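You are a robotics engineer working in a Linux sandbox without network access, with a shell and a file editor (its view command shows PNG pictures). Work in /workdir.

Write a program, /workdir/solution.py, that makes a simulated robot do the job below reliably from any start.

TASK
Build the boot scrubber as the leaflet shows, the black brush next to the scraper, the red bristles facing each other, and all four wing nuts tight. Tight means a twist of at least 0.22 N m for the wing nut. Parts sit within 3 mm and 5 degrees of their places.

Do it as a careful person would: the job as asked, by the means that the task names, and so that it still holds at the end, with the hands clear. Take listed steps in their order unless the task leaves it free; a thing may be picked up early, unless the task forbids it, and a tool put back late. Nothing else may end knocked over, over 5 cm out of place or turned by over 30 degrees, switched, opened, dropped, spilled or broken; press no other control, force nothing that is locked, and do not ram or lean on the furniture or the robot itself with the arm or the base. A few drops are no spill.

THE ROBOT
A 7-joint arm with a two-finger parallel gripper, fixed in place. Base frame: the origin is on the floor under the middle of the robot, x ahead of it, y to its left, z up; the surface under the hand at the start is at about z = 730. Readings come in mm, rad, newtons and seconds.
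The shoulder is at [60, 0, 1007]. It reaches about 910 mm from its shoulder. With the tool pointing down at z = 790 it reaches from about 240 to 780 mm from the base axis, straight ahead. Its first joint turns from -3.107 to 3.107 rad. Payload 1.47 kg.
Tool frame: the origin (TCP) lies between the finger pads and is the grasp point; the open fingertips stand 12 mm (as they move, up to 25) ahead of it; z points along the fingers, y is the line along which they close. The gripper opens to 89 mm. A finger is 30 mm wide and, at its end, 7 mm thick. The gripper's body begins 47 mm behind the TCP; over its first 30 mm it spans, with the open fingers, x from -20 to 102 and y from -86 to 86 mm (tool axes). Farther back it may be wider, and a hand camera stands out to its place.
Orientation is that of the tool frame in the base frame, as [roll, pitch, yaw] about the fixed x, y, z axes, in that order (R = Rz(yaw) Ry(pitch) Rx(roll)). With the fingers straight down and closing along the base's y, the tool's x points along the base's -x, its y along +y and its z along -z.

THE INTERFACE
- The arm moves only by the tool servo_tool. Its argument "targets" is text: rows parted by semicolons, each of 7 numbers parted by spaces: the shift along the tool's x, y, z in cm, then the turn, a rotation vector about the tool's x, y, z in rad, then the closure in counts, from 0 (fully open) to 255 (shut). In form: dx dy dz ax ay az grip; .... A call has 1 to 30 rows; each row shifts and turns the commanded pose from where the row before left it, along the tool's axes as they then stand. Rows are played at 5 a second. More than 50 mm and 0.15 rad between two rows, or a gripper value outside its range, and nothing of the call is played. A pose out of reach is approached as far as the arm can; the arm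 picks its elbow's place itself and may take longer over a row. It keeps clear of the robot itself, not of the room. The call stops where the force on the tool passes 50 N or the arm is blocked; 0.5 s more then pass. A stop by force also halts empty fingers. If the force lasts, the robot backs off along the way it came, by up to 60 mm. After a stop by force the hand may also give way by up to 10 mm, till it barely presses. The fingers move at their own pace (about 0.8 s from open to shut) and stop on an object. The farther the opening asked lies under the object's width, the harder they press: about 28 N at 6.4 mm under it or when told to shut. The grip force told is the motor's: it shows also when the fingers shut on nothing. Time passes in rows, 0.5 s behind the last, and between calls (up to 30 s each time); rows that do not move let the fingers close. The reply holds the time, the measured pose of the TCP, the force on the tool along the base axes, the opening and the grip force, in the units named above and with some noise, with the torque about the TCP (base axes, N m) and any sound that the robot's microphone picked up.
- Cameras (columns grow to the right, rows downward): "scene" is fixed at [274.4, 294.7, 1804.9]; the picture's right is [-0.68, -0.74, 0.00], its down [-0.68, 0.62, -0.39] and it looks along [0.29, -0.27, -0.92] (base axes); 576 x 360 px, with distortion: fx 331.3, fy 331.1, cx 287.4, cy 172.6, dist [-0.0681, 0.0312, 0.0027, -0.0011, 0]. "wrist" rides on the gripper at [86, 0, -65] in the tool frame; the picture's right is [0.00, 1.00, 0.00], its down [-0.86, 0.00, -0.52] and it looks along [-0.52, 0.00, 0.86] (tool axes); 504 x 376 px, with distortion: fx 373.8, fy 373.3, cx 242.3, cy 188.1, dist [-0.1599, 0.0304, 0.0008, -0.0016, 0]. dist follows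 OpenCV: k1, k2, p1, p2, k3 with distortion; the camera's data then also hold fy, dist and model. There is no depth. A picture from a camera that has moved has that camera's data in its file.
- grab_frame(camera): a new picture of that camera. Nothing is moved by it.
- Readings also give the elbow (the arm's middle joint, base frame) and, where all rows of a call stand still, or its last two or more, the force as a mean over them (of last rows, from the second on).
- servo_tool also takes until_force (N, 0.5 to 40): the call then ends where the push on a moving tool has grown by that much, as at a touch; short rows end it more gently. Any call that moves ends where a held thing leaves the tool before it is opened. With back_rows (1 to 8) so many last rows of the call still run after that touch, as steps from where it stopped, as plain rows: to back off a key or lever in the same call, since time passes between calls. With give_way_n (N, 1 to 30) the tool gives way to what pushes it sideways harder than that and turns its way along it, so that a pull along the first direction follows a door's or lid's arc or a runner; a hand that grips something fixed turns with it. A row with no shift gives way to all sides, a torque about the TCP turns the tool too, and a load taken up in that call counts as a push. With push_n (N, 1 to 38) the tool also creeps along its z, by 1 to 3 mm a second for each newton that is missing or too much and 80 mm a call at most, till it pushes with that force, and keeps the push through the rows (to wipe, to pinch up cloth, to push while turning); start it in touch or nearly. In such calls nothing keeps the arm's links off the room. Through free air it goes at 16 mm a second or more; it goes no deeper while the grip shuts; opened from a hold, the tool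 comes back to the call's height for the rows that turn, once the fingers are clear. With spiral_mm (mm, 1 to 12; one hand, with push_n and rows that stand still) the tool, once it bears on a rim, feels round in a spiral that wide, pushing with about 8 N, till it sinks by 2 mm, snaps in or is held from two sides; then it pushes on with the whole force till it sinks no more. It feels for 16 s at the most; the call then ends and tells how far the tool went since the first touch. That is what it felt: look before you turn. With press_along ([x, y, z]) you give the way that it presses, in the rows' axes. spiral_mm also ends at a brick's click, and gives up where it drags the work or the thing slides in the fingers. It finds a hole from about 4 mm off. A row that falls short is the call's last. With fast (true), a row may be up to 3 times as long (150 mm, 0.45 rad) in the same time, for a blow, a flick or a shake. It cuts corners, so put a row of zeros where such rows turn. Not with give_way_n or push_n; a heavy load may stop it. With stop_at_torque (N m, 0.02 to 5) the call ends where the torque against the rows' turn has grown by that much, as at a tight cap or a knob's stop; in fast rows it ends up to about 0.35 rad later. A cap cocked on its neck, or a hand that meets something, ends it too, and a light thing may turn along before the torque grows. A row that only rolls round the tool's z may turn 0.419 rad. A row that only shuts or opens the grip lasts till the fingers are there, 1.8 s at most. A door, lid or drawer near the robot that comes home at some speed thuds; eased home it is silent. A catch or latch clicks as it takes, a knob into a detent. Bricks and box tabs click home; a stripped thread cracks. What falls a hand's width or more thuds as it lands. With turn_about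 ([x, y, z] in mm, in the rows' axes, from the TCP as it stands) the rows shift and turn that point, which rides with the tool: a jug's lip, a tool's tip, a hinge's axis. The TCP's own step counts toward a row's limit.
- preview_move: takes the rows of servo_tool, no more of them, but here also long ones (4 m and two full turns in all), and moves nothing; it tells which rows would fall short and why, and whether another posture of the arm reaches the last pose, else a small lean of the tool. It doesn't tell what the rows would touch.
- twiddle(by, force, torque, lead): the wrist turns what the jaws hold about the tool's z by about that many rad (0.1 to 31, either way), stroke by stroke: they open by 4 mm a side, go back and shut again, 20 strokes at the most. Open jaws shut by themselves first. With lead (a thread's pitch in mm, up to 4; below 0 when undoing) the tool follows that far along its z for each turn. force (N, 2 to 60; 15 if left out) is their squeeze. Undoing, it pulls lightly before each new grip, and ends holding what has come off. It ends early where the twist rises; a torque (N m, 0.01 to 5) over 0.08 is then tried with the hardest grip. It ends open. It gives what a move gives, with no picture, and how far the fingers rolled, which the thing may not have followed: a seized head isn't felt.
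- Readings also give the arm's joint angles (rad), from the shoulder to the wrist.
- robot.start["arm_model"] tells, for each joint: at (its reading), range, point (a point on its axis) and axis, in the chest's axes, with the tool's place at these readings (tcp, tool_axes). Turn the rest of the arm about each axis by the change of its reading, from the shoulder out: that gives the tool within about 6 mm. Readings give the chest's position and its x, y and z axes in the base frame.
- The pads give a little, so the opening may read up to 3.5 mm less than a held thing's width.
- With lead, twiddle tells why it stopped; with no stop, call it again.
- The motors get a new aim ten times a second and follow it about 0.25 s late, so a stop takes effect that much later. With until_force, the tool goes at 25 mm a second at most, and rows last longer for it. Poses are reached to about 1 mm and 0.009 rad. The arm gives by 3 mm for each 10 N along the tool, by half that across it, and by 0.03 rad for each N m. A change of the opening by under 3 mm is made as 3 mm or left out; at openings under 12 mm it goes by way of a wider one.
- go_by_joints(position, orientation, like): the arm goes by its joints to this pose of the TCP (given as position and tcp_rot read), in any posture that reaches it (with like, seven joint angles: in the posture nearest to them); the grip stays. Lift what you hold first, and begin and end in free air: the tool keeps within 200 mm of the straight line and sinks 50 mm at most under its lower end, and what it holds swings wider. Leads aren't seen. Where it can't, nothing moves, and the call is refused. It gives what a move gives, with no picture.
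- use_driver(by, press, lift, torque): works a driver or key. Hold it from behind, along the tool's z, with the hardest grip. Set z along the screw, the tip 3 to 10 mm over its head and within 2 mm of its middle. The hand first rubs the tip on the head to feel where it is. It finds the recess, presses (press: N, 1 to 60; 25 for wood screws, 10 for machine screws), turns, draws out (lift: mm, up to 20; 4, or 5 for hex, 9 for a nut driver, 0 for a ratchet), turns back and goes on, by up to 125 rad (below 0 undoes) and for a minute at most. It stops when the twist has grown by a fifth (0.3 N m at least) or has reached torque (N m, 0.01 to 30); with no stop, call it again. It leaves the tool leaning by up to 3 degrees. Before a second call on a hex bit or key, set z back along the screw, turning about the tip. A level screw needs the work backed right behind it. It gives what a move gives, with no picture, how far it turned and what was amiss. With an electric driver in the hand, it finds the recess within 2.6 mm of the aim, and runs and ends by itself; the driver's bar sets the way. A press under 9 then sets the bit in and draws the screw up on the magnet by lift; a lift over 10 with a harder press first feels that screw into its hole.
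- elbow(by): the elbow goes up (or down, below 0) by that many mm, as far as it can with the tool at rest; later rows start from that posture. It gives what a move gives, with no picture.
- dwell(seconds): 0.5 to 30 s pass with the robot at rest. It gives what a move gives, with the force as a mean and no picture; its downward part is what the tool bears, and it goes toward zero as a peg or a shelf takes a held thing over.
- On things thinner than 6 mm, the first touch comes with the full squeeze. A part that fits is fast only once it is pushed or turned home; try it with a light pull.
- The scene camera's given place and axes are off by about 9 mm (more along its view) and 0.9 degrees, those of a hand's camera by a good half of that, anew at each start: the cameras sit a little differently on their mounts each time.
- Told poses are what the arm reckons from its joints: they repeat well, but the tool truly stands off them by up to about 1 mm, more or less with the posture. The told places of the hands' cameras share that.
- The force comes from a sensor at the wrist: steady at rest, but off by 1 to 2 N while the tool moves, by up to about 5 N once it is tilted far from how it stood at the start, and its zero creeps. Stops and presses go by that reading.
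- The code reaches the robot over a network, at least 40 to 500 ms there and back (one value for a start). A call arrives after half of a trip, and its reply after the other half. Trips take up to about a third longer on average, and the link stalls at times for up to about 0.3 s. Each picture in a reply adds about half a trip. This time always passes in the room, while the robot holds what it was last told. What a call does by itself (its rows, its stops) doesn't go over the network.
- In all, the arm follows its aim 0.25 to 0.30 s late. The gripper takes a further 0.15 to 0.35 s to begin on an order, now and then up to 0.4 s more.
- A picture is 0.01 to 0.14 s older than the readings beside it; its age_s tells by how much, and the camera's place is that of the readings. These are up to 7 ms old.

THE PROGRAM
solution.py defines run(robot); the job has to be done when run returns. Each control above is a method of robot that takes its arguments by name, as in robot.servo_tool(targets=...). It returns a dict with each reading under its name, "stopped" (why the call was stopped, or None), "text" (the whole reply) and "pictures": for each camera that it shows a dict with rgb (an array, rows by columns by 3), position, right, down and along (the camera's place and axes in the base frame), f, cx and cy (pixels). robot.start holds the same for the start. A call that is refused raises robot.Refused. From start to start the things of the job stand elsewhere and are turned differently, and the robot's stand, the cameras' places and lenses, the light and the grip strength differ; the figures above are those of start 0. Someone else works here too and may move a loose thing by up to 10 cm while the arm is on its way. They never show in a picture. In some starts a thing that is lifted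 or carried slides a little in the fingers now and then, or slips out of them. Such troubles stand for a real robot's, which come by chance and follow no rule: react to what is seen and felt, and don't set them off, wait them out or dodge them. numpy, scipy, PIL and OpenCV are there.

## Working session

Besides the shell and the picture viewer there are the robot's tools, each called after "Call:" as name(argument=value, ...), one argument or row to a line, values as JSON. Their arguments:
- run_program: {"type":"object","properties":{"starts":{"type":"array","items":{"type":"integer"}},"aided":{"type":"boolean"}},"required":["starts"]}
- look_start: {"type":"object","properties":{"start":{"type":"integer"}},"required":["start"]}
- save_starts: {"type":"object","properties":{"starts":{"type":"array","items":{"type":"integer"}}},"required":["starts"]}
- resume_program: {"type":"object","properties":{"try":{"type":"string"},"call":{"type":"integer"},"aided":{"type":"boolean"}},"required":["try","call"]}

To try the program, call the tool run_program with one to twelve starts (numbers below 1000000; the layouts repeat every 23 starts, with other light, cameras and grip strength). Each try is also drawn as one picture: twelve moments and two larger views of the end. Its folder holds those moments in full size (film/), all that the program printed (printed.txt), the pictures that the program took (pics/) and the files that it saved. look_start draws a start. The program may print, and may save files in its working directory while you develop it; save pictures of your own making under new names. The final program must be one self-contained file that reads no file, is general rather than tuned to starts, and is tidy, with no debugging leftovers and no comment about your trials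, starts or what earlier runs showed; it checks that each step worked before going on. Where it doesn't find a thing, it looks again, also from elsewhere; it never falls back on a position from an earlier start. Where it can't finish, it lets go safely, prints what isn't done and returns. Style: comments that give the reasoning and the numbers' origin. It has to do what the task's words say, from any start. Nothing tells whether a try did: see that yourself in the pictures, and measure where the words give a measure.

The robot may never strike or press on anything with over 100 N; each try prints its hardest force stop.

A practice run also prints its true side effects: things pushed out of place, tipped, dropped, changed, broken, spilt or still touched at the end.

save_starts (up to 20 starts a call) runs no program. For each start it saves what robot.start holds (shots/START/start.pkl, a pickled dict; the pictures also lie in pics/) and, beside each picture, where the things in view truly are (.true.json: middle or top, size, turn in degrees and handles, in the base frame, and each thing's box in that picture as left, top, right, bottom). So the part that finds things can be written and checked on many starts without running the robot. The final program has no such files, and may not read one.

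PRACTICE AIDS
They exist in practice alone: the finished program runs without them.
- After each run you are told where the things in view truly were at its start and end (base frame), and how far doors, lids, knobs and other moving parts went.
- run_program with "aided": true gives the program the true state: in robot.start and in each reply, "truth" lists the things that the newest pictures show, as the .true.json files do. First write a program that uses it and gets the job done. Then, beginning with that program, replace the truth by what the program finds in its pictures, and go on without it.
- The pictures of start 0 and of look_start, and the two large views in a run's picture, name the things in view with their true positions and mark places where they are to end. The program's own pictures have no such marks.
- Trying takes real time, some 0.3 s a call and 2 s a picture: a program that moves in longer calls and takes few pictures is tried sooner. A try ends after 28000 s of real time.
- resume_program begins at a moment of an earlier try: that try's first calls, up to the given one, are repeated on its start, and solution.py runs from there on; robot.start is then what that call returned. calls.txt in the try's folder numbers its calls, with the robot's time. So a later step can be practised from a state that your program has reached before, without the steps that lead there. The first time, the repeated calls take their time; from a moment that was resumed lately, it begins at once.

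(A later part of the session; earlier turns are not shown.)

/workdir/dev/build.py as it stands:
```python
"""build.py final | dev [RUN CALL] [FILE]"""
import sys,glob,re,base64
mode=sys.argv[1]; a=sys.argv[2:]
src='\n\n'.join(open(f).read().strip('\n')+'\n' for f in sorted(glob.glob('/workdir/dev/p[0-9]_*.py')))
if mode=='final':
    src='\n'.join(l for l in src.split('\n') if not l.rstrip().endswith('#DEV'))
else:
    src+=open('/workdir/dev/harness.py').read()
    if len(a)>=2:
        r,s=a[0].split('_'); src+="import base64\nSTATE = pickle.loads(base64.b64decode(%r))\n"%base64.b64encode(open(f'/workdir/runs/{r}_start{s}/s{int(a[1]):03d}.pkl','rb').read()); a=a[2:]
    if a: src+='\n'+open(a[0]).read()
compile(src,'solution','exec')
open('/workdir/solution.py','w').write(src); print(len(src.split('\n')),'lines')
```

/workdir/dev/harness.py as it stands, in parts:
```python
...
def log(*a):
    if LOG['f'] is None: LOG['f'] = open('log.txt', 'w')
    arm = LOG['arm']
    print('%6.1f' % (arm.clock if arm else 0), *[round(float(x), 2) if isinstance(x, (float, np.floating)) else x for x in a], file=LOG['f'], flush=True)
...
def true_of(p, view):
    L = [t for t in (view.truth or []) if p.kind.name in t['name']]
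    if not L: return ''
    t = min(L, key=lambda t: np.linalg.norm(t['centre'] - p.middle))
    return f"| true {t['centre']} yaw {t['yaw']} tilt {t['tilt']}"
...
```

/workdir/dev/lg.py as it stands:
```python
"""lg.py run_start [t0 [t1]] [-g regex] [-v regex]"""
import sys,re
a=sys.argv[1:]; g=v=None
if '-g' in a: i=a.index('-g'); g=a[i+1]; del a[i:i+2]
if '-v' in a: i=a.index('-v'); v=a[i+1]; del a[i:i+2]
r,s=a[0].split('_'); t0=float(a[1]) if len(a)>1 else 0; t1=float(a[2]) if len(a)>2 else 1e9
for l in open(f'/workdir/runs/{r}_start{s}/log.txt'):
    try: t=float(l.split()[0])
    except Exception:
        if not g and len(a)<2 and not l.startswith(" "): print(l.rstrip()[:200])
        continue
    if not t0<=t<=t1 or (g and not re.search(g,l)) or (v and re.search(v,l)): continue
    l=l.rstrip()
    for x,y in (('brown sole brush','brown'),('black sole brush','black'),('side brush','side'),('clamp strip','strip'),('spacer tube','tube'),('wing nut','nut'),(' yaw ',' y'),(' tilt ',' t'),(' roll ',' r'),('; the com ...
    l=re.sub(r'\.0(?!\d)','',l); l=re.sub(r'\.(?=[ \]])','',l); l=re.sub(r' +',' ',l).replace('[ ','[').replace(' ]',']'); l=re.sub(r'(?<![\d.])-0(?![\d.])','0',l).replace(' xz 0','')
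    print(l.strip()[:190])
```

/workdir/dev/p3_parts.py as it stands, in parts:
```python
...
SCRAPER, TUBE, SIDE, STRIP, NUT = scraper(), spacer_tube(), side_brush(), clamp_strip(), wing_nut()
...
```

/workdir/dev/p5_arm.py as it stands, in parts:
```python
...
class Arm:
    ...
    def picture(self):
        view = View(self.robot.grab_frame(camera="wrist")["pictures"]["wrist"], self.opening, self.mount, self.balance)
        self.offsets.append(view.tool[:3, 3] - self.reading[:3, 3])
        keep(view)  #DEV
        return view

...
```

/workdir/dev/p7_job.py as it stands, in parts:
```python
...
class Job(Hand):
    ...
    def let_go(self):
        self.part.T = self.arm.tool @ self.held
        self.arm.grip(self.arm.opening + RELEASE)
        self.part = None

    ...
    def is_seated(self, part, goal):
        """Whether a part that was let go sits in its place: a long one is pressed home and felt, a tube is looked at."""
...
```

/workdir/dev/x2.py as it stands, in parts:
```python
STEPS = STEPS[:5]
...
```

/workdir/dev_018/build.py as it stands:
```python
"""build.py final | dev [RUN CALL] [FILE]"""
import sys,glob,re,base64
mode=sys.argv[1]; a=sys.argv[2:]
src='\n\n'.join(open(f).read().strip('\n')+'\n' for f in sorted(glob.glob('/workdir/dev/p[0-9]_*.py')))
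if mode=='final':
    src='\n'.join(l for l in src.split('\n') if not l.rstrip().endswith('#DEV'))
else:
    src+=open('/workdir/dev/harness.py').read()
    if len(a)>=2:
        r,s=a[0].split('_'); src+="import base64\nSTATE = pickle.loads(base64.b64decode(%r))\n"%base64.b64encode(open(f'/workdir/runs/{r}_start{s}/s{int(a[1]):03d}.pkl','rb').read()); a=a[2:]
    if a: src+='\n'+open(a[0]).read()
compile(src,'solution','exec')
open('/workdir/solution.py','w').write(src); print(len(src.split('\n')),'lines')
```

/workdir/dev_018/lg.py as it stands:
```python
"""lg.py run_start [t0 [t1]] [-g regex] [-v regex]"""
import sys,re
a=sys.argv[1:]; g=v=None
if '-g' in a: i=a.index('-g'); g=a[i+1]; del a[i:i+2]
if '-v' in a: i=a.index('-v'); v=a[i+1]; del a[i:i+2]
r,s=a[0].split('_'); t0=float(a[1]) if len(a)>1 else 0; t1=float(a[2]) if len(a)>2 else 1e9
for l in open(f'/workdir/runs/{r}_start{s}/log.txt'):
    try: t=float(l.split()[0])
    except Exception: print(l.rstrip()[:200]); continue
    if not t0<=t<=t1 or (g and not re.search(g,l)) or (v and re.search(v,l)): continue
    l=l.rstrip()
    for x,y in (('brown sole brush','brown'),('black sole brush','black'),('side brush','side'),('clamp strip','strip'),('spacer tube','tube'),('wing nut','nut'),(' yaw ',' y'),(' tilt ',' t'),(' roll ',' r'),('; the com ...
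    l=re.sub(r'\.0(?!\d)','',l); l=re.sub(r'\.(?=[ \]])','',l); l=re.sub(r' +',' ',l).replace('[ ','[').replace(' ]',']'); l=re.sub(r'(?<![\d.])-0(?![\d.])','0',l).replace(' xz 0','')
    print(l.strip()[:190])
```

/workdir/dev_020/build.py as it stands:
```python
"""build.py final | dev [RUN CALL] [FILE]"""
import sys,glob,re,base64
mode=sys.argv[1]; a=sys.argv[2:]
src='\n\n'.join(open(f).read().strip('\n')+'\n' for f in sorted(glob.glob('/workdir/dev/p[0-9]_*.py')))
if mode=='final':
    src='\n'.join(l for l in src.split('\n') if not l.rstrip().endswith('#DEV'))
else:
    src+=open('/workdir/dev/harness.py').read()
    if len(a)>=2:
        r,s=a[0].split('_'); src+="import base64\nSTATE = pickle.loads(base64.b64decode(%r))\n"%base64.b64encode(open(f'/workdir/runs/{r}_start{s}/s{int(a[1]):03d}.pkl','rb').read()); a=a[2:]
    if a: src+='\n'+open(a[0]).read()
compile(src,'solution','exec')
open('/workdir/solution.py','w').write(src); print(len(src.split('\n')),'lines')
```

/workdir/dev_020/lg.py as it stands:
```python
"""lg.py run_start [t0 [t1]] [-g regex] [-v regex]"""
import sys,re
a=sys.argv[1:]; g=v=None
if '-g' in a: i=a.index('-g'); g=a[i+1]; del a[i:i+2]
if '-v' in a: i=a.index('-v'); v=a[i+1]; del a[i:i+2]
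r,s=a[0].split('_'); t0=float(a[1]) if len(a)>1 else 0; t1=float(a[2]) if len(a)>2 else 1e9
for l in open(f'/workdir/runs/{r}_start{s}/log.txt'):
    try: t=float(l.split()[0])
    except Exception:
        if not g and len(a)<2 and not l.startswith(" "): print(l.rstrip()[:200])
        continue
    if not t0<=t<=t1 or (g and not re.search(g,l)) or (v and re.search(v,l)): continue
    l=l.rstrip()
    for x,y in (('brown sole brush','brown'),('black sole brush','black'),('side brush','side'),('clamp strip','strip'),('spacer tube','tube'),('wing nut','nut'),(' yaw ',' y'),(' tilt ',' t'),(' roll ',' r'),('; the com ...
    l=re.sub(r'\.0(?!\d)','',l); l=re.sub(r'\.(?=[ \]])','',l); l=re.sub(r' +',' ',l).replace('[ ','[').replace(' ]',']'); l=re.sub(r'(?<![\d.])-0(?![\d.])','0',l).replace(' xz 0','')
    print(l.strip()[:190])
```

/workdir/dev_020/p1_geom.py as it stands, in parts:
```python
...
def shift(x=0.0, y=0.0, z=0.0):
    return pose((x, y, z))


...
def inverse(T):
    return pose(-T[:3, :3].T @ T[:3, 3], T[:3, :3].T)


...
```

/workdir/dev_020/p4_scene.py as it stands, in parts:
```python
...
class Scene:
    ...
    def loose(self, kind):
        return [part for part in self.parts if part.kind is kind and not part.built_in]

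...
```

Call:
resume_program(
  try="020_start74",
  call=186,
  aided=true,
)

```text
start 74: the program ran to its end; ended at 372 s after 20 calls; force stops 0; side effects: none; picture: runs/023_start74/film.png
truly, at the start (base frame, mm): black sole brush middle [789.0, -338.0, 760.0], turned -118.0 degrees; brown sole brush middle [706.0, -359.0, 760.0], turned -90.0 degrees; brown sole brush middle [634.0, -359.0, 760.0], turned -90.0 degrees; mud scraper middle [573.0, -359.0, 766.0], turned -90.0 degrees; side brush middle [698.0, 287.0, 758.0], turned -90.0 degrees; clamp strip middle [698.0, 113.0, 751.0], turned -90.0 degrees; side brush middle [698.0, 195.0, 758.0], turned -90.0 degrees; clamp strip middle [698.0, -231.0, 751.0], turned -90.0 degrees; spacer tube middle [578.0, 257.0, 759.0], turned 92.0 degrees; spacer tube middle [533.0, 240.0, 759.0], turned -90.0 degrees; spacer tube middle [434.0, 104.0, 748.0], turned 15.0 degrees; spacer tube middle [498.0, 7.0, 759.0], turned -155.0 degrees; wing nut middle [522.0, -134.0, 749.0], turned -180.0 degrees; wing nut middle [474.0, -234.0, 737.0], turned -117.0 degrees; wing nut middle [528.0, -377.0, 749.0], turned -121.0 degrees; wing nut middle [442.0, -401.0, 738.0], turned -67.0 degrees
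truly, at the end (base frame, mm): black sole brush middle [624.0, -59.0, 767.0], turned -90.0 degrees; brown sole brush middle [748.0, -59.0, 767.0], turned -90.0 degrees; brown sole brush middle [686.0, -59.0, 767.0], turned 90.0 degrees; mud scraper middle [575.0, -59.0, 773.0], turned -90.0 degrees; side brush middle [686.0, -137.0, 801.0], turned 90.0 degrees; clamp strip middle [698.0, 113.0, 751.0], turned -90.0 degrees; side brush middle [685.0, 19.0, 801.0], turned -90.0 degrees; clamp strip middle [698.0, -231.0, 751.0], turned -90.0 degrees; spacer tube middle [753.0, -151.0, 766.0], turned 58.0 degrees; spacer tube middle [753.0, 33.0, 766.0], turned -116.0 degrees; spacer tube middle [618.0, 33.0, 766.0], turned -2.0 degrees; spacer tube middle [618.0, -151.0, 766.0], turned -171.0 degrees; wing nut middle [524.0, -134.0, 749.0], turned -180.0 degrees; wing nut middle [474.0, -234.0, 737.0], turned -117.0 degrees; wing nut middle [529.0, -374.0, 749.0], turned -121.0 degrees; wing nut middle [442.0, -401.0, 738.0], turned -67.0 degrees
The boot scrubber is built, and its four wing nuts are tight.
```

```bash
cd /workdir/dev; python3 lg.py 023_74 | cut -c1-160; python3 build.py dev 020_72 495
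```

```text
335.6 fetch side [696.5 287.1 758.9] y180 t0 call 186
342.6 seen 41 side [696.4 287.6 758.9] y-180 t0 [0.91 0.91] | [698 287 758] y-90 t0
342.6 plan final y-180 t0 r0 w 57 75 cost 0 -> [684.3 -150.8 784.8] y0 t0 r0
347.7 grip 56.7 off [0 0.1 -0.4] f [-0.3 0 0.3]
353 in hand 42 [-0.2 0.2 -0.1] [48 0.9] w 56.7 side [684.4 -137.2 878.9] y0 t0 | [685 -137 878] y90 t0
361 lowered [0.3 -0.4 1.2] drop -0.22 f [0.1 0.1 -1.1]
368.1 pressed 0 0.2 f [-0.3 0.4 1.1]
368.1 end 440.08Traceback (most recent call last):
  File "/workdir/dev/build.py", line 10, in <module>
    r,s=a[0].split('_'); src+="import base64\nSTATE = pickle.loads(base64.b64decode(%r))\n"%base64.b64encode(open(f'/workdir/runs/{r}_start{s}/s{int(a[1]):03d}.pkl','rb').read()); a=a[2:]
                                                                                                             ~~~~^^^^^^^^^^^^^^^^^^^^^^^^^^^^^^^^^^^^^^^^^^^^^^^^^^^^^^^^^
FileNotFoundError: [Errno 2] No such file or directory: '/workdir/runs/020_start72/s495.pkl'
```

```bash
cd /workdir/dev; cat > x3.py <<'EOF'
def _b(self):
    arm = self.arm; arm.aim = arm.reading; arm.closure = 255
    part = self.scene.loose(SIDE)[0]; goal = self.scene.base @ STEPS[4][1][1]
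    self.part, self.held, self.width = part, inverse(arm.tool) @ shift(z=29) @ goal, arm.opening
    self.let_go()
    log('seated', self.is_seated(part, goal)); v = self.picture(); log(true_of(part, v))
Job.build = _b
EOF
python3 build.py dev 020_74 186 x3.py
```

```text
2106 lines
```

Call:
resume_program(
  try="020_start74",
  call=199,
  aided=true,
)

```text
start 74: the program ran to its end; ended at 374 s after 8 calls; force stops 0; side effects: none; picture: runs/024_start74/film.png
truly, at the start (base frame, mm): black sole brush middle [789.0, -338.0, 760.0], turned -118.0 degrees; brown sole brush middle [706.0, -359.0, 760.0], turned -90.0 degrees; brown sole brush middle [634.0, -359.0, 760.0], turned -90.0 degrees; mud scraper middle [573.0, -359.0, 766.0], turned -90.0 degrees; side brush middle [698.0, 287.0, 758.0], turned -90.0 degrees; clamp strip middle [698.0, 113.0, 751.0], turned -90.0 degrees; side brush middle [698.0, 195.0, 758.0], turned -90.0 degrees; clamp strip middle [698.0, -231.0, 751.0], turned -90.0 degrees; spacer tube middle [578.0, 257.0, 759.0], turned 92.0 degrees; spacer tube middle [533.0, 240.0, 759.0], turned -90.0 degrees; spacer tube middle [434.0, 104.0, 748.0], turned 15.0 degrees; spacer tube middle [498.0, 7.0, 759.0], turned -155.0 degrees; wing nut middle [522.0, -134.0, 749.0], turned -180.0 degrees; wing nut middle [474.0, -234.0, 737.0], turned -117.0 degrees; wing nut middle [528.0, -377.0, 749.0], turned -121.0 degrees; wing nut middle [442.0, -401.0, 738.0], turned -67.0 degrees
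truly, at the end (base frame, mm): black sole brush middle [624.0, -59.0, 767.0], turned -90.0 degrees; brown sole brush middle [748.0, -59.0, 767.0], turned -90.0 degrees; brown sole brush middle [686.0, -59.0, 767.0], turned 90.0 degrees; mud scraper middle [575.0, -59.0, 773.0], turned -90.0 degrees; side brush middle [686.0, -137.0, 801.0], turned 90.0 degrees; clamp strip middle [698.0, 113.0, 751.0], turned -90.0 degrees; side brush middle [685.0, 19.0, 801.0], turned -90.0 degrees; clamp strip middle [698.0, -231.0, 751.0], turned -90.0 degrees; spacer tube middle [753.0, -151.0, 766.0], turned 58.0 degrees; spacer tube middle [753.0, 33.0, 766.0], turned -116.0 degrees; spacer tube middle [618.0, 33.0, 766.0], turned -2.0 degrees; spacer tube middle [618.0, -151.0, 766.0], turned -171.0 degrees; wing nut middle [524.0, -134.0, 749.0], turned -180.0 degrees; wing nut middle [474.0, -234.0, 737.0], turned -117.0 degrees; wing nut middle [529.0, -374.0, 749.0], turned -121.0 degrees; wing nut middle [442.0, -401.0, 738.0], turned -67.0 degrees
The boot scrubber is built, and its four wing nuts are tight.
```

```bash
cd /workdir/dev; python3 lg.py 024_74 | cut -c1-160; cut -c1-200 ../runs/024_start74/trace.txt
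```

```text
370 pressed 0 0.67 f [0.3 0.2 0.9]
370 seated True
370 | [686 -138 801] y90 t0
370 end 18.99
187 361.8 servo_tool 1 {} [685.0, -137.4, 845.9] f [-0.1, 0.3, 0.4] t [-0.03, -0.01, -0.01] w 65.3 0.1 q [-0.22, 0.7, 0.01, 1.4, -0.01, 1.04, -0.22]  []
188 362.8 servo_tool 2 {} [685.5, -137.6, 885.9] f [0.1, 0.5, -0.3] t [-0.07, 0.03, -0.01] w 65.3 0.0 q [-0.22, 0.66, 0.01, 1.35, -0.01, 1.13, -0.22]  []
189 365.2 servo_tool 2 {} [685.7, -150.1, 881.4] f [-0.1, 0.0, 0.5] t [0.0, -0.02, -0.01] w 0.0 19.5 q [-0.24, 0.67, 0.01, 1.34, -0.0, 1.13, -0.24]  []
190 370.0 servo_tool 21 {'until_force': 10} [686.0, -150.5, 842.5] f [0.3, 0.2, 0.9] t [-0.03, 0.0, 0.0] w 0.0 20.0 q [-0.24, 0.72, 0.01, 1.38, -0.0, 1.04, -0.24] stopped in row 21: the force on the t
192 371.7 servo_tool 1 {} [685.3, -149.7, 843.3] f [-0.2, 0.5, 2.2] t [-0.02, 0.07, 0.0] w 9.9 0.1 q [-0.24, 0.71, 0.01, 1.38, -0.0, 1.04, -0.24]  []
193 372.7 servo_tool 2 {} [685.0, -149.9, 884.9] f [-0.1, 0.4, 0.1] t [-0.06, -0.01, -0.01] w 9.9 0.0 q [-0.24, 0.67, 0.01, 1.34, -0.0, 1.14, -0.24]  []
194 374.0 servo_tool 3 {} [684.9, -150.0, 946.0] f [-0.3, 0.3, 0.1] t [-0.04, -0.03, -0.01] w 9.9 0.1 q [-0.24, 0.63, 0.0, 1.22, -0.0, 1.29, -0.24]  []
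```

```bash
cd /workdir/dev; python3 build.py dev
```

```text
2096 lines
```

Call:
run_program(
  starts=[92,94,95,97,100,103,106,109,110,111,112,113],
  aided=true,
)

```text
start 92: the program ran to its end; ended at 1360 s after 557 calls; force stops 0; side effects: none; picture: runs/025_start92/film.png
truly, at the start (base frame, mm): black sole brush middle [802.0, -286.0, 760.0], turned 32.0 degrees; brown sole brush middle [706.0, -309.0, 760.0], turned -90.0 degrees; brown sole brush middle [634.0, -309.0, 760.0], turned -90.0 degrees; mud scraper middle [573.0, -309.0, 766.0], turned -90.0 degrees; side brush middle [698.0, 338.0, 758.0], turned -90.0 degrees; clamp strip middle [698.0, 163.0, 751.0], turned -90.0 degrees; side brush middle [698.0, 246.0, 758.0], turned -90.0 degrees; clamp strip middle [698.0, -181.0, 751.0], turned -90.0 degrees; spacer tube middle [552.0, 324.0, 759.0], turned -169.0 degrees; spacer tube middle [533.0, 290.0, 759.0], turned -90.0 degrees; spacer tube middle [524.0, 27.0, 759.0], turned -95.0 degrees; spacer tube middle [571.0, 246.0, 759.0], turned -4.0 degrees; wing nut middle [432.0, -208.0, 738.0], turned 16.0 degrees; wing nut middle [483.0, -239.0, 739.0], turned 168.0 degrees; wing nut middle [449.0, -323.0, 738.0], turned 27.0 degrees; wing nut middle [467.0, -380.0, 738.0], turned -81.0 degrees
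truly, at the end (base frame, mm): black sole brush middle [623.0, -8.0, 767.0], turned 90.0 degrees; brown sole brush middle [747.0, -9.0, 767.0], turned -90.0 degrees; brown sole brush middle [685.0, -9.0, 767.0], turned -90.0 degrees; mud scraper middle [574.0, -8.0, 773.0], turned -90.0 degrees; side brush middle [685.0, -88.0, 801.0], turned 90.0 degrees; clamp strip middle [685.0, 83.0, 819.0], turned -90.0 degrees; side brush middle [685.0, 69.0, 801.0], turned -90.0 degrees; clamp strip middle [684.0, -101.0, 819.0], turned -90.0 degrees; spacer tube middle [752.0, -101.0, 766.0], turned 153.0 degrees; spacer tube middle [617.0, -101.0, 766.0], turned -131.0 degrees; spacer tube middle [617.0, 83.0, 766.0], turned -63.0 degrees; spacer tube middle [753.0, 83.0, 766.0], turned -28.0 degrees; wing nut middle [617.0, -101.0, 831.0], turned 127.0 degrees; wing nut middle [617.0, 83.0, 831.0], turned 156.0 degrees; wing nut middle [753.0, -101.0, 831.0], turned 126.0 degrees; wing nut middle [753.0, 83.0, 831.0], turned 141.0 degrees
The boot scrubber is built, and its four wing nuts are tight.

start 94: the program ran to its end; ended at 1220 s after 619 calls; force stops 0; side effects: none; picture: runs/025_start94/film.png
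truly, at the start (base frame, mm): black sole brush middle [778.0, -259.0, 760.0], turned -90.0 degrees; brown sole brush middle [706.0, -259.0, 760.0], turned -90.0 degrees; brown sole brush middle [634.0, -259.0, 760.0], turned -90.0 degrees; mud scraper middle [573.0, -259.0, 766.0], turned -90.0 degrees; side brush middle [698.0, 388.0, 758.0], turned -90.0 degrees; clamp strip middle [698.0, 213.0, 751.0], turned -90.0 degrees; side brush middle [698.0, 296.0, 758.0], turned -90.0 degrees; clamp strip middle [698.0, -131.0, 751.0], turned -90.0 degrees; spacer tube middle [467.0, 333.0, 739.0], turned -95.0 degrees; spacer tube middle [591.0, 459.0, 739.0], turned 179.0 degrees; spacer tube middle [462.0, 293.0, 739.0], turned 94.0 degrees; spacer tube middle [544.0, 258.0, 759.0], turned 21.0 degrees; wing nut middle [525.0, -17.0, 749.0], turned -166.0 degrees; wing nut middle [438.0, -101.0, 738.0], turned -131.0 degrees; wing nut middle [499.0, -254.0, 749.0], turned 33.0 degrees; wing nut middle [503.0, -316.0, 749.0], turned -144.0 degrees
truly, at the end (base frame, mm): black sole brush middle [623.0, 41.0, 767.0], turned 90.0 degrees; brown sole brush middle [747.0, 41.0, 767.0], turned 90.0 degrees; brown sole brush middle [685.0, 42.0, 767.0], turned 90.0 degrees; mud scraper middle [575.0, 41.0, 773.0], turned -90.0 degrees; side brush middle [686.0, -37.0, 801.0], turned 90.0 degrees; clamp strip middle [685.0, 133.0, 819.0], turned -90.0 degrees; side brush middle [686.0, 119.0, 801.0], turned -90.0 degrees; clamp strip middle [686.0, -51.0, 819.0], turned -90.0 degrees; spacer tube middle [753.0, -51.0, 766.0], turned -77.0 degrees; spacer tube middle [753.0, 133.0, 766.0], turned -102.0 degrees; spacer tube middle [617.0, -51.0, 766.0], turned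 -178.0 degrees; spacer tube middle [617.0, 133.0, 766.0], turned 6.0 degrees; wing nut middle [617.0, 133.0, 831.0], turned 150.0 degrees; wing nut middle [617.0, -51.0, 831.0], turned -45.0 degrees; wing nut middle [753.0, -51.0, 831.0], turned 138.0 degrees; wing nut middle [753.0, 133.0, 831.0], turned 152.0 degrees
The boot scrubber is built, and its four wing nuts are tight.

start 95: the program ran to its end; ended at 1108 s after 540 calls; force stops 0; side effects: none; picture: runs/025_start95/film.png
truly, at the start (base frame, mm): black sole brush middle [778.0, -409.0, 760.0], turned -90.0 degrees; brown sole brush middle [706.0, -409.0, 760.0], turned -90.0 degrees; brown sole brush middle [634.0, -409.0, 760.0], turned -90.0 degrees; mud scraper middle [573.0, -409.0, 766.0], turned -90.0 degrees; side brush middle [698.0, 238.0, 758.0], turned -90.0 degrees; clamp strip middle [698.0, 63.0, 751.0], turned -90.0 degrees; side brush middle [698.0, 146.0, 758.0], turned -90.0 degrees; clamp strip middle [698.0, -281.0, 751.0], turned -90.0 degrees; spacer tube middle [499.0, 268.0, 759.0], turned 24.0 degrees; spacer tube middle [465.0, 236.0, 739.0], turned -97.0 degrees; spacer tube middle [444.0, 124.0, 748.0], turned 2.0 degrees; spacer tube middle [435.0, -45.0, 748.0], turned -12.0 degrees; wing nut middle [456.0, -370.0, 738.0], turned 111.0 degrees; wing nut middle [538.0, -385.0, 749.0], turned 65.0 degrees; wing nut middle [425.0, -422.0, 738.0], turned -27.0 degrees; wing nut middle [518.0, -468.0, 751.0], turned -90.0 degrees
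truly, at the end (base frame, mm): black sole brush middle [623.0, -108.0, 767.0], turned -90.0 degrees; brown sole brush middle [747.0, -109.0, 767.0], turned -90.0 degrees; brown sole brush middle [685.0, -108.0, 767.0], turned -90.0 degrees; mud scraper middle [575.0, -108.0, 773.0], turned -90.0 degrees; side brush middle [686.0, -187.0, 801.0], turned 90.0 degrees; clamp strip middle [686.0, -16.0, 819.0], turned 90.0 degrees; side brush middle [686.0, -31.0, 801.0], turned -90.0 degrees; clamp strip middle [685.0, -201.0, 819.0], turned -90.0 degrees; spacer tube middle [753.0, -17.0, 766.0], turned -8.0 degrees; spacer tube middle [753.0, -201.0, 766.0], turned 158.0 degrees; spacer tube middle [617.0, -17.0, 766.0], turned -23.0 degrees; spacer tube middle [617.0, -201.0, 766.0], turned -35.0 degrees; wing nut middle [617.0, -17.0, 831.0], turned 139.0 degrees; wing nut middle [753.0, -201.0, 831.0], turned 124.0 degrees; wing nut middle [753.0, -17.0, 831.0], turned 140.0 degrees; wing nut middle [617.0, -201.0, 831.0], turned -57.0 degrees
The boot scrubber is built, and its four wing nuts are tight.

start 97: the program ran to its end; ended at 1273 s after 591 calls; force stops 0; side effects: none; picture: runs/025_start97/film.png
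truly, at the start (base frame, mm): black sole brush middle [789.0, -338.0, 760.0], turned -118.0 degrees; brown sole brush middle [706.0, -359.0, 760.0], turned -90.0 degrees; brown sole brush middle [634.0, -359.0, 760.0], turned -90.0 degrees; mud scraper middle [573.0, -359.0, 766.0], turned -90.0 degrees; side brush middle [698.0, 288.0, 758.0], turned -90.0 degrees; clamp strip middle [698.0, 113.0, 751.0], turned -90.0 degrees; side brush middle [698.0, 196.0, 758.0], turned -90.0 degrees; clamp strip middle [698.0, -231.0, 751.0], turned -90.0 degrees; spacer tube middle [578.0, 257.0, 759.0], turned 92.0 degrees; spacer tube middle [533.0, 240.0, 759.0], turned -90.0 degrees; spacer tube middle [434.0, 104.0, 748.0], turned 15.0 degrees; spacer tube middle [498.0, 7.0, 759.0], turned -155.0 degrees; wing nut middle [522.0, -134.0, 749.0], turned -180.0 degrees; wing nut middle [474.0, -234.0, 737.0], turned -117.0 degrees; wing nut middle [528.0, -376.0, 749.0], turned -121.0 degrees; wing nut middle [442.0, -401.0, 738.0], turned -67.0 degrees
truly, at the end (base frame, mm): black sole brush middle [623.0, -58.0, 767.0], turned -90.0 degrees; brown sole brush middle [747.0, -59.0, 767.0], turned -90.0 degrees; brown sole brush middle [685.0, -58.0, 767.0], turned -90.0 degrees; mud scraper middle [575.0, -59.0, 773.0], turned -90.0 degrees; side brush middle [686.0, -137.0, 801.0], turned 90.0 degrees; clamp strip middle [685.0, 33.0, 819.0], turned -90.0 degrees; side brush middle [686.0, 19.0, 801.0], turned -90.0 degrees; clamp strip middle [686.0, -151.0, 819.0], turned -90.0 degrees; spacer tube middle [753.0, -150.0, 766.0], turned 45.0 degrees; spacer tube middle [753.0, 33.0, 766.0], turned -114.0 degrees; spacer tube middle [617.0, 33.0, 766.0],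 turned 2.0 degrees; spacer tube middle [617.0, -151.0, 766.0], turned -174.0 degrees; wing nut middle [617.0, 33.0, 831.0], turned 141.0 degrees; wing nut middle [617.0, -151.0, 831.0], turned 123.0 degrees; wing nut middle [753.0, -151.0, 831.0], turned 123.0 degrees; wing nut middle [753.0, 33.0, 831.0], turned 138.0 degrees
The boot scrubber is built, and its four wing nuts are tight.

start 100: the program ran to its end; ended at 1480 s after 686 calls; force stops 0; side effects: none; picture: runs/025_start100/film.png
truly, at the start (base frame, mm): black sole brush middle [831.0, -184.0, 755.0], turned -93.0 degrees; brown sole brush middle [706.0, -159.0, 760.0], turned -90.0 degrees; brown sole brush middle [634.0, -159.0, 760.0], turned -90.0 degrees; mud scraper middle [573.0, -159.0, 766.0], turned -90.0 degrees; side brush middle [698.0, 488.0, 758.0], turned -90.0 degrees; clamp strip middle [698.0, 313.0, 751.0], turned -90.0 degrees; side brush middle [659.0, 398.0, 758.0], turned -101.0 degrees; clamp strip middle [698.0, -31.0, 751.0], turned -90.0 degrees; spacer tube middle [574.0, 471.0, 759.0], turned 12.0 degrees; spacer tube middle [468.0, 500.0, 739.0], turned 100.0 degrees; spacer tube middle [466.0, 232.0, 739.0], turned 92.0 degrees; spacer tube middle [494.0, 300.0, 759.0], turned 146.0 degrees; wing nut middle [473.0, 3.0, 738.0], turned 120.0 degrees; wing nut middle [544.0, -48.0, 749.0], turned -20.0 degrees; wing nut middle [484.0, -165.0, 740.0], turned -81.0 degrees; wing nut middle [475.0, -212.0, 738.0], turned -14.0 degrees
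truly, at the end (base frame, mm): black sole brush middle [623.0, 141.0, 767.0], turned -90.0 degrees; brown sole brush middle [747.0, 141.0, 767.0], turned 90.0 degrees; brown sole brush middle [685.0, 141.0, 767.0], turned 90.0 degrees; mud scraper middle [575.0, 141.0, 773.0], turned -90.0 degrees; side brush middle [685.0, 63.0, 801.0], turned 90.0 degrees; clamp strip middle [685.0, 233.0, 819.0], turned -90.0 degrees; side brush middle [686.0, 219.0, 801.0], turned -90.0 degrees; clamp strip middle [686.0, 49.0, 819.0], turned -90.0 degrees; spacer tube middle [617.0, 49.0, 766.0], turned -45.0 degrees; spacer tube middle [753.0, 232.0, 766.0], turned -58.0 degrees; spacer tube middle [753.0, 50.0, 766.0], turned 120.0 degrees; spacer tube middle [617.0, 232.0, 766.0], turned 142.0 degrees; wing nut middle [617.0, 49.0, 831.0], turned 142.0 degrees; wing nut middle [753.0, 233.0, 831.0], turned 157.0 degrees; wing nut middle [753.0, 49.0, 831.0], turned 138.0 degrees; wing nut middle [617.0, 233.0, 831.0], turned -10.0 degrees
The boot scrubber is built, and its four wing nuts are tight.

start 103: the program ran to its end; ended at 1249 s after 603 calls; force stops 0; side effects: none; picture: runs/025_start103/film.png
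truly, at the start (base frame, mm): black sole brush middle [778.0, -309.0, 760.0], turned -90.0 degrees; brown sole brush middle [706.0, -309.0, 760.0], turned -90.0 degrees; brown sole brush middle [634.0, -309.0, 760.0], turned -90.0 degrees; mud scraper middle [573.0, -309.0, 766.0], turned -90.0 degrees; side brush middle [698.0, 338.0, 758.0], turned -90.0 degrees; clamp strip middle [698.0, 163.0, 751.0], turned -90.0 degrees; side brush middle [698.0, 246.0, 758.0], turned -90.0 degrees; clamp strip middle [698.0, -181.0, 751.0], turned -90.0 degrees; spacer tube middle [484.0, 408.0, 739.0], turned -177.0 degrees; spacer tube middle [533.0, 290.0, 759.0], turned -90.0 degrees; spacer tube middle [521.0, 25.0, 759.0], turned 79.0 degrees; spacer tube middle [432.0, 275.0, 748.0], turned -19.0 degrees; wing nut middle [497.0, -135.0, 749.0], turned -39.0 degrees; wing nut middle [434.0, -172.0, 738.0], turned 76.0 degrees; wing nut middle [454.0, -266.0, 738.0], turned -95.0 degrees; wing nut middle [431.0, -367.0, 738.0], turned 129.0 degrees
truly, at the end (base frame, mm): black sole brush middle [624.0, -8.0, 767.0], turned 90.0 degrees; brown sole brush middle [748.0, -8.0, 767.0], turned -90.0 degrees; brown sole brush middle [686.0, -8.0, 767.0], turned -90.0 degrees; mud scraper middle [575.0, -8.0, 773.0], turned -90.0 degrees; side brush middle [686.0, 70.0, 801.0], turned -90.0 degrees; clamp strip middle [685.0, 84.0, 819.0], turned -90.0 degrees; side brush middle [686.0, -87.0, 801.0], turned 90.0 degrees; clamp strip middle [685.0, -101.0, 819.0], turned -90.0 degrees; spacer tube middle [753.0, -100.0, 766.0], turned 58.0 degrees; spacer tube middle [753.0, 84.0, 766.0], turned -104.0 degrees; spacer tube middle [618.0, -100.0, 766.0], turned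 64.0 degrees; spacer tube middle [617.0, 83.0, 766.0], turned -36.0 degrees; wing nut middle [753.0, -101.0, 831.0], turned 121.0 degrees; wing nut middle [617.0, -101.0, 831.0], turned 126.0 degrees; wing nut middle [617.0, 83.0, 831.0], turned -22.0 degrees; wing nut middle [753.0, 83.0, 831.0], turned 139.0 degrees
The boot scrubber is built, and its four wing nuts are tight.

start 106: the program ran to its end; ended at 373 s after 168 calls; force stops 0; side effects: none; picture: runs/025_start106/film.png
truly, at the start (base frame, mm): black sole brush middle [778.0, -259.0, 760.0], turned -90.0 degrees; brown sole brush middle [706.0, -259.0, 760.0], turned -90.0 degrees; brown sole brush middle [634.0, -259.0, 760.0], turned -90.0 degrees; mud scraper middle [573.0, -259.0, 766.0], turned -90.0 degrees; side brush middle [698.0, 388.0, 758.0], turned -90.0 degrees; clamp strip middle [698.0, 213.0, 751.0], turned -90.0 degrees; side brush middle [698.0, 296.0, 758.0], turned -90.0 degrees; clamp strip middle [698.0, -131.0, 751.0], turned -90.0 degrees; spacer tube middle [464.0, 427.0, 739.0], turned -100.0 degrees; spacer tube middle [562.0, 390.0, 759.0], turned 39.0 degrees; spacer tube middle [504.0, 169.0, 759.0], turned 147.0 degrees; spacer tube middle [441.0, 78.0, 748.0], turned 17.0 degrees; wing nut middle [419.0, -98.0, 738.0], turned 40.0 degrees; wing nut middle [511.0, -118.0, 749.0], turned 50.0 degrees; wing nut middle [507.0, -253.0, 749.0], turned -178.0 degrees; wing nut middle [423.0, -286.0, 738.0], turned -8.0 degrees
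truly, at the end (base frame, mm): black sole brush middle [623.0, 41.0, 767.0], turned -90.0 degrees; brown sole brush middle [747.0, 41.0, 767.0], turned 90.0 degrees; brown sole brush middle [685.0, 41.0, 767.0], turned 90.0 degrees; mud scraper middle [573.0, -259.0, 766.0], turned -90.0 degrees; side brush middle [698.0, 388.0, 758.0], turned -90.0 degrees; clamp strip middle [698.0, 213.0, 751.0], turned -90.0 degrees; side brush middle [698.0, 296.0, 758.0], turned -90.0 degrees; clamp strip middle [698.0, -131.0, 751.0], turned -90.0 degrees; spacer tube middle [464.0, 427.0, 739.0], turned -100.0 degrees; spacer tube middle [562.0, 390.0, 759.0], turned 39.0 degrees; spacer tube middle [504.0, 169.0, 759.0], turned 147.0 degrees; spacer tube middle [441.0, 78.0, 748.0], turned 17.0 degrees; wing nut middle [419.0, -98.0, 738.0], turned 40.0 degrees; wing nut middle [513.0, -116.0, 749.0], turned 50.0 degrees; wing nut middle [510.0, -253.0, 749.0], turned -178.0 degrees; wing nut middle [423.0, -286.0, 738.0], turned -8.0 degrees
Not finished: a scraper could not be built in. Not built in: 1 x scraper, 4 x spacer tube, 2 x side brush, 2 x clamp strip, 4 x wing nut.

start 109: the program ran to its end; ended at 1345 s after 619 calls; force stops 0; side effects: none; picture: runs/025_start109/film.png
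truly, at the start (base frame, mm): black sole brush middle [786.0, -341.0, 760.0], turned -60.0 degrees; brown sole brush middle [706.0, -359.0, 760.0], turned -90.0 degrees; brown sole brush middle [634.0, -359.0, 760.0], turned -90.0 degrees; mud scraper middle [573.0, -359.0, 766.0], turned -90.0 degrees; side brush middle [656.0, 293.0, 758.0], turned -84.0 degrees; clamp strip middle [698.0, 113.0, 751.0], turned -90.0 degrees; side brush middle [698.0, 196.0, 758.0], turned -90.0 degrees; clamp strip middle [698.0, -231.0, 751.0], turned -90.0 degrees; spacer tube middle [515.0, 250.0, 759.0], turned 128.0 degrees; spacer tube middle [466.0, 313.0, 739.0], turned -81.0 degrees; spacer tube middle [503.0, 81.0, 759.0], turned 118.0 degrees; spacer tube middle [530.0, 5.0, 759.0], turned 123.0 degrees; wing nut middle [551.0, -256.0, 749.0], turned 109.0 degrees; wing nut middle [477.0, -291.0, 738.0], turned -159.0 degrees; wing nut middle [426.0, -319.0, 738.0], turned 116.0 degrees; wing nut middle [485.0, -383.0, 739.0], turned 165.0 degrees
truly, at the end (base frame, mm): black sole brush middle [623.0, -59.0, 767.0], turned -90.0 degrees; brown sole brush middle [747.0, -59.0, 767.0], turned -90.0 degrees; brown sole brush middle [685.0, -58.0, 767.0], turned -90.0 degrees; mud scraper middle [575.0, -58.0, 773.0], turned -90.0 degrees; side brush middle [686.0, 19.0, 801.0], turned -90.0 degrees; clamp strip middle [686.0, 34.0, 819.0], turned 90.0 degrees; side brush middle [686.0, -137.0, 801.0], turned 90.0 degrees; clamp strip middle [685.0, -152.0, 819.0], turned -90.0 degrees; spacer tube middle [753.0, 33.0, 766.0], turned 103.0 degrees; spacer tube middle [753.0, -151.0, 766.0], turned -3.0 degrees; spacer tube middle [617.0, 34.0, 766.0], turned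 115.0 degrees; spacer tube middle [617.0, -151.0, 766.0], turned 153.0 degrees; wing nut middle [753.0, 33.0, 831.0], turned 52.0 degrees; wing nut middle [617.0, 33.0, 831.0], turned -41.0 degrees; wing nut middle [617.0, -151.0, 831.0], turned 124.0 degrees; wing nut middle [753.0, -151.0, 831.0], turned -25.0 degrees
The boot scrubber is built, and its four wing nuts are tight.

start 110: the program ran to its end; ended at 1214 s after 544 calls; force stops 0; side effects: none; picture: runs/025_start110/film.png
truly, at the start (base frame, mm): black sole brush middle [778.0, -359.0, 760.0], turned -90.0 degrees; brown sole brush middle [706.0, -359.0, 760.0], turned -90.0 degrees; brown sole brush middle [626.0, -328.0, 760.0], turned 98.0 degrees; mud scraper middle [573.0, -359.0, 766.0], turned -90.0 degrees; side brush middle [708.0, 307.0, 758.0], turned 108.0 degrees; clamp strip middle [698.0, 113.0, 751.0], turned -90.0 degrees; side brush middle [698.0, 196.0, 758.0], turned -90.0 degrees; clamp strip middle [698.0, -231.0, 751.0], turned -90.0 degrees; spacer tube middle [559.0, 327.0, 759.0], turned 125.0 degrees; spacer tube middle [565.0, 252.0, 759.0], turned 57.0 degrees; spacer tube middle [424.0, 38.0, 748.0], turned 65.0 degrees; spacer tube middle [467.0, 169.0, 748.0], turned 106.0 degrees; wing nut middle [415.0, -177.0, 738.0], turned 49.0 degrees; wing nut middle [450.0, -307.0, 738.0], turned 72.0 degrees; wing nut middle [518.0, -350.0, 751.0], turned -90.0 degrees; wing nut middle [424.0, -378.0, 738.0], turned -43.0 degrees
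truly, at the end (base frame, mm): black sole brush middle [624.0, -58.0, 767.0], turned 90.0 degrees; brown sole brush middle [748.0, -58.0, 767.0], turned -90.0 degrees; brown sole brush middle [686.0, -59.0, 767.0], turned -90.0 degrees; mud scraper middle [575.0, -58.0, 773.0], turned -90.0 degrees; side brush middle [686.0, -137.0, 801.0], turned 90.0 degrees; clamp strip middle [685.0, 33.0, 819.0], turned -90.0 degrees; side brush middle [686.0, 19.0, 801.0], turned -90.0 degrees; clamp strip middle [686.0, -151.0, 819.0], turned -90.0 degrees; spacer tube middle [753.0, -150.0, 766.0], turned 82.0 degrees; spacer tube middle [618.0, -151.0, 766.0], turned 2.0 degrees; spacer tube middle [617.0, 33.0, 766.0], turned 73.0 degrees; spacer tube middle [753.0, 33.0, 766.0], turned 95.0 degrees; wing nut middle [617.0, 33.0, 831.0], turned 141.0 degrees; wing nut middle [753.0, 33.0, 831.0], turned -39.0 degrees; wing nut middle [617.0, -151.0, 831.0], turned -56.0 degrees; wing nut middle [753.0, -151.0, 831.0], turned -58.0 degrees
The boot scrubber is built, and its four wing nuts are tight.

start 111: the program ran to its end; ended at 1389 s after 593 calls; force stops 0; side effects: none; picture: runs/025_start111/film.png
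truly, at the start (base frame, mm): black sole brush middle [778.0, -359.0, 760.0], turned -90.0 degrees; brown sole brush middle [706.0, -359.0, 760.0], turned -90.0 degrees; brown sole brush middle [634.0, -359.0, 760.0], turned -90.0 degrees; mud scraper middle [573.0, -359.0, 766.0], turned -90.0 degrees; side brush middle [698.0, 287.0, 758.0], turned -90.0 degrees; clamp strip middle [698.0, 113.0, 751.0], turned -90.0 degrees; side brush middle [698.0, 195.0, 758.0], turned -90.0 degrees; clamp strip middle [698.0, -231.0, 751.0], turned -90.0 degrees; spacer tube middle [553.0, 241.0, 759.0], turned 63.0 degrees; spacer tube middle [466.0, 319.0, 739.0], turned -73.0 degrees; spacer tube middle [466.0, 158.0, 739.0], turned -81.0 degrees; spacer tube middle [471.0, -5.0, 748.0], turned 159.0 degrees; wing nut middle [495.0, -133.0, 749.0], turned 4.0 degrees; wing nut middle [556.0, -263.0, 749.0], turned -13.0 degrees; wing nut middle [424.0, -314.0, 738.0], turned -92.0 degrees; wing nut middle [451.0, -405.0, 738.0], turned -122.0 degrees
truly, at the end (base frame, mm): black sole brush middle [623.0, -59.0, 767.0], turned -90.0 degrees; brown sole brush middle [747.0, -59.0, 767.0], turned -90.0 degrees; brown sole brush middle [685.0, -58.0, 767.0], turned -90.0 degrees; mud scraper middle [575.0, -59.0, 773.0], turned -90.0 degrees; side brush middle [686.0, -137.0, 801.0], turned 90.0 degrees; clamp strip middle [686.0, 33.0, 819.0], turned -90.0 degrees; side brush middle [686.0, 20.0, 801.0], turned -90.0 degrees; clamp strip middle [686.0, -151.0, 819.0], turned -90.0 degrees; spacer tube middle [753.0, 33.0, 766.0], turned 32.0 degrees; spacer tube middle [753.0, -151.0, 766.0], turned -64.0 degrees; spacer tube middle [617.0, -150.0, 766.0], turned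 -140.0 degrees; spacer tube middle [616.0, 33.0, 766.0], turned 147.0 degrees; wing nut middle [617.0, -151.0, 831.0], turned 127.0 degrees; wing nut middle [753.0, -151.0, 831.0], turned 122.0 degrees; wing nut middle [617.0, 33.0, 831.0], turned -39.0 degrees; wing nut middle [753.0, 33.0, 831.0], turned 135.0 degrees
The boot scrubber is built, and its four wing nuts are tight.

start 112: the program ran to its end; ended at 1073 s after 528 calls; force stops 0; side effects: none; picture: runs/025_start112/film.png
truly, at the start (base frame, mm): black sole brush middle [778.0, -309.0, 760.0], turned -90.0 degrees; brown sole brush middle [706.0, -309.0, 760.0], turned -90.0 degrees; brown sole brush middle [634.0, -309.0, 760.0], turned -90.0 degrees; mud scraper middle [573.0, -309.0, 766.0], turned -90.0 degrees; side brush middle [698.0, 338.0, 758.0], turned -90.0 degrees; clamp strip middle [698.0, 163.0, 751.0], turned -90.0 degrees; side brush middle [698.0, 246.0, 758.0], turned -90.0 degrees; clamp strip middle [698.0, -181.0, 751.0], turned -90.0 degrees; spacer tube middle [548.0, 407.0, 739.0], turned 1.0 degrees; spacer tube middle [533.0, 290.0, 759.0], turned -90.0 degrees; spacer tube middle [568.0, 249.0, 759.0], turned 27.0 degrees; spacer tube middle [519.0, 119.0, 759.0], turned 37.0 degrees; wing nut middle [547.0, -184.0, 749.0], turned 18.0 degrees; wing nut middle [518.0, -232.0, 751.0], turned -90.0 degrees; wing nut middle [436.0, -255.0, 738.0], turned -137.0 degrees; wing nut middle [506.0, -366.0, 749.0], turned -21.0 degrees
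truly, at the end (base frame, mm): black sole brush middle [624.0, -8.0, 767.0], turned -90.0 degrees; brown sole brush middle [747.0, -8.0, 767.0], turned -90.0 degrees; brown sole brush middle [686.0, -9.0, 767.0], turned -90.0 degrees; mud scraper middle [575.0, -9.0, 773.0], turned -90.0 degrees; side brush middle [685.0, 69.0, 801.0], turned -90.0 degrees; clamp strip middle [698.0, 163.0, 751.0], turned -90.0 degrees; side brush middle [686.0, -88.0, 831.0], turned 90.0 degrees; clamp strip middle [698.0, -181.0, 751.0], turned -90.0 degrees; spacer tube middle [753.0, -101.0, 766.0], turned -92.0 degrees; spacer tube middle [617.0, -101.0, 766.0], turned -125.0 degrees; wing nut middle [550.0, -183.0, 749.0], turned 18.0 degrees; wing nut middle [518.0, -232.0, 751.0], turned -90.0 degrees; wing nut middle [436.0, -255.0, 738.0], turned -137.0 degrees; wing nut middle [508.0, -367.0, 749.0], turned -21.0 degrees; scrubber base middle [673.0, -9.0, 788.0], turned -90.0 degrees; boot scrubber job board middle [653.0, -9.0, 742.0], turned -90.0 degrees
Not finished: a side brush could not be built in. Not built in: 1 x side brush, 2 x clamp strip, 4 x wing nut.

start 113: the program ran to its end; ended at 1211 s after 567 calls; force stops 0; side effects: none; picture: runs/025_start113/film.png
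truly, at the start (base frame, mm): black sole brush middle [778.0, -309.0, 760.0], turned -90.0 degrees; brown sole brush middle [706.0, -309.0, 760.0], turned -90.0 degrees; brown sole brush middle [634.0, -309.0, 760.0], turned -90.0 degrees; mud scraper middle [573.0, -309.0, 766.0], turned -90.0 degrees; side brush middle [698.0, 338.0, 758.0], turned -90.0 degrees; clamp strip middle [698.0, 163.0, 751.0], turned -90.0 degrees; side brush middle [698.0, 246.0, 758.0], turned -90.0 degrees; clamp strip middle [698.0, -181.0, 751.0], turned -90.0 degrees; spacer tube middle [556.0, 294.0, 759.0], turned -168.0 degrees; spacer tube middle [569.0, 350.0, 759.0], turned -106.0 degrees; spacer tube middle [457.0, 129.0, 748.0], turned -93.0 degrees; spacer tube middle [476.0, 198.0, 748.0], turned 38.0 degrees; wing nut middle [433.0, -87.0, 738.0], turned 57.0 degrees; wing nut middle [527.0, -183.0, 749.0], turned 99.0 degrees; wing nut middle [437.0, -266.0, 738.0], turned 76.0 degrees; wing nut middle [424.0, -361.0, 738.0], turned -176.0 degrees
truly, at the end (base frame, mm): black sole brush middle [622.0, -8.0, 767.0], turned 89.0 degrees; brown sole brush middle [746.0, -9.0, 767.0], turned -91.0 degrees; brown sole brush middle [684.0, -9.0, 767.0], turned -91.0 degrees; mud scraper middle [574.0, -8.0, 773.0], turned -91.0 degrees; side brush middle [683.0, -88.0, 801.0], turned 89.0 degrees; clamp strip middle [685.0, 83.0, 819.0], turned -90.0 degrees; side brush middle [685.0, 69.0, 801.0], turned -91.0 degrees; clamp strip middle [684.0, -101.0, 819.0], turned -91.0 degrees; spacer tube middle [615.0, -101.0, 766.0], turned 143.0 degrees; spacer tube middle [750.0, -102.0, 766.0], turned -148.0 degrees; spacer tube middle [616.0, 83.0, 766.0], turned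 -113.0 degrees; spacer tube middle [752.0, 82.0, 766.0], turned 23.0 degrees; wing nut middle [615.0, -100.0, 831.0], turned -58.0 degrees; wing nut middle [752.0, 82.0, 831.0], turned 139.0 degrees; wing nut middle [617.0, 83.0, 831.0], turned 153.0 degrees; wing nut middle [751.0, -102.0, 831.0], turned 121.0 degrees
The boot scrubber is built, and its four wing nuts are tight.
```

```bash
cd /workdir/dev; python3 lg.py 025_106 130 400 | cut -c1-170 | head -60
```

```text
133.8 seen 16 black [779 -259.8 761] y90 t0 [0.95 0.91] | [778 -259 760] y-90 t0
133.8 plan stage y90 t0 r14 w 44 70 cost 128 rough -> [403.7 179.5 730.4] y30 t0 r14
140.8 grip 40.7 off [0.3 0.6 -0.6] f [0.1 -0.2 0.1]
146 in hand 17 [0 0.1 -0.1] [76 0.81] w 40.7 black [403.9 179.5 880.3] y30 t0 | [403 181 881] y-150 t1
152.3 put down dz -0.97 True
155.6 fetch black [403.8 180 748.4] y30 t0 call 68
160.4 seen 18 black [403.5 179.1 749.7] y30 t0 [1 1] | [403 181 749] y-150 t0
167.2 seen 19 black [404.2 179.5 749.8] y30 t0 [0.98 0.97] | [403 181 749] y-150 t0
167.2 plan final y30 t5 r0 w 40 58 cost 12.2 -> [623.7 39.6 748.4] y90 t5 r0
173.9 grip 39.9 off [0.4 -0.5 0.1] f [0 0.1 0.3]
178.5 in hand 20 [0 0 0] [0] w 39.9 black [624 39.5 880.6] y90 t0 | [623 41 880] y-90 t0
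184.9 lowered [0.2 0.2 4.6] drop 4.09 f [-0.5 0.1 1]
192.2 pressed 0 1.06 f [-0.7 -0.5 0.9]
369.8 found scraper [731.2 659.8 757.4] y0 t34 0.58 | [573 -259 766] y-90 t0
369.8 fetch scraper [731.2 659.8 757.4] y0 t34 call 167
369.8 TROUBLE the hand cannot get at it
369.8 fetch scraper [731.2 659.8 757.4] y0 t34 call 167
369.8 TROUBLE the camera cannot be brought there
369.8 fetch scraper [731.2 659.8 757.4] y0 t34 call 167
369.8 TROUBLE the camera cannot be brought there
369.8 fetch scraper [731.2 659.8 757.4] y0 t34 call 167
369.8 TROUBLE the camera cannot be brought there
369.8 fetch scraper [731.2 659.8 757.4] y0 t34 call 167
369.8 TROUBLE the camera cannot be brought there
369.8 fetch scraper [731.2 659.8 757.4] y0 t34 call 167
369.8 TROUBLE the camera cannot be brought there
369.8 fetch scraper [731.2 659.8 757.4] y0 t34 call 167
369.8 TROUBLE the camera cannot be brought there
369.8 fetch scraper [731.2 659.8 757.4] y0 t34 call 167
369.8 TROUBLE the camera cannot be brought there
369.8 fetch scraper [731.2 659.8 757.4] y0 t34 call 167
369.8 TROUBLE the camera cannot be brought there
369.8 fetch scraper [731.2 659.8 757.4] y0 t34 call 167
369.8 TROUBLE the camera cannot be brought there
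369.8 fetch scraper [731.2 659.8 757.4] y0 t34 call 167
369.8 TROUBLE the camera cannot be brought there
369.8 fetch scraper [731.2 659.8 757.4] y0 t34 call 167
369.8 TROUBLE the camera cannot be brought there
369.8 Traceback (most recent call last):
369.8 end 498.83
```

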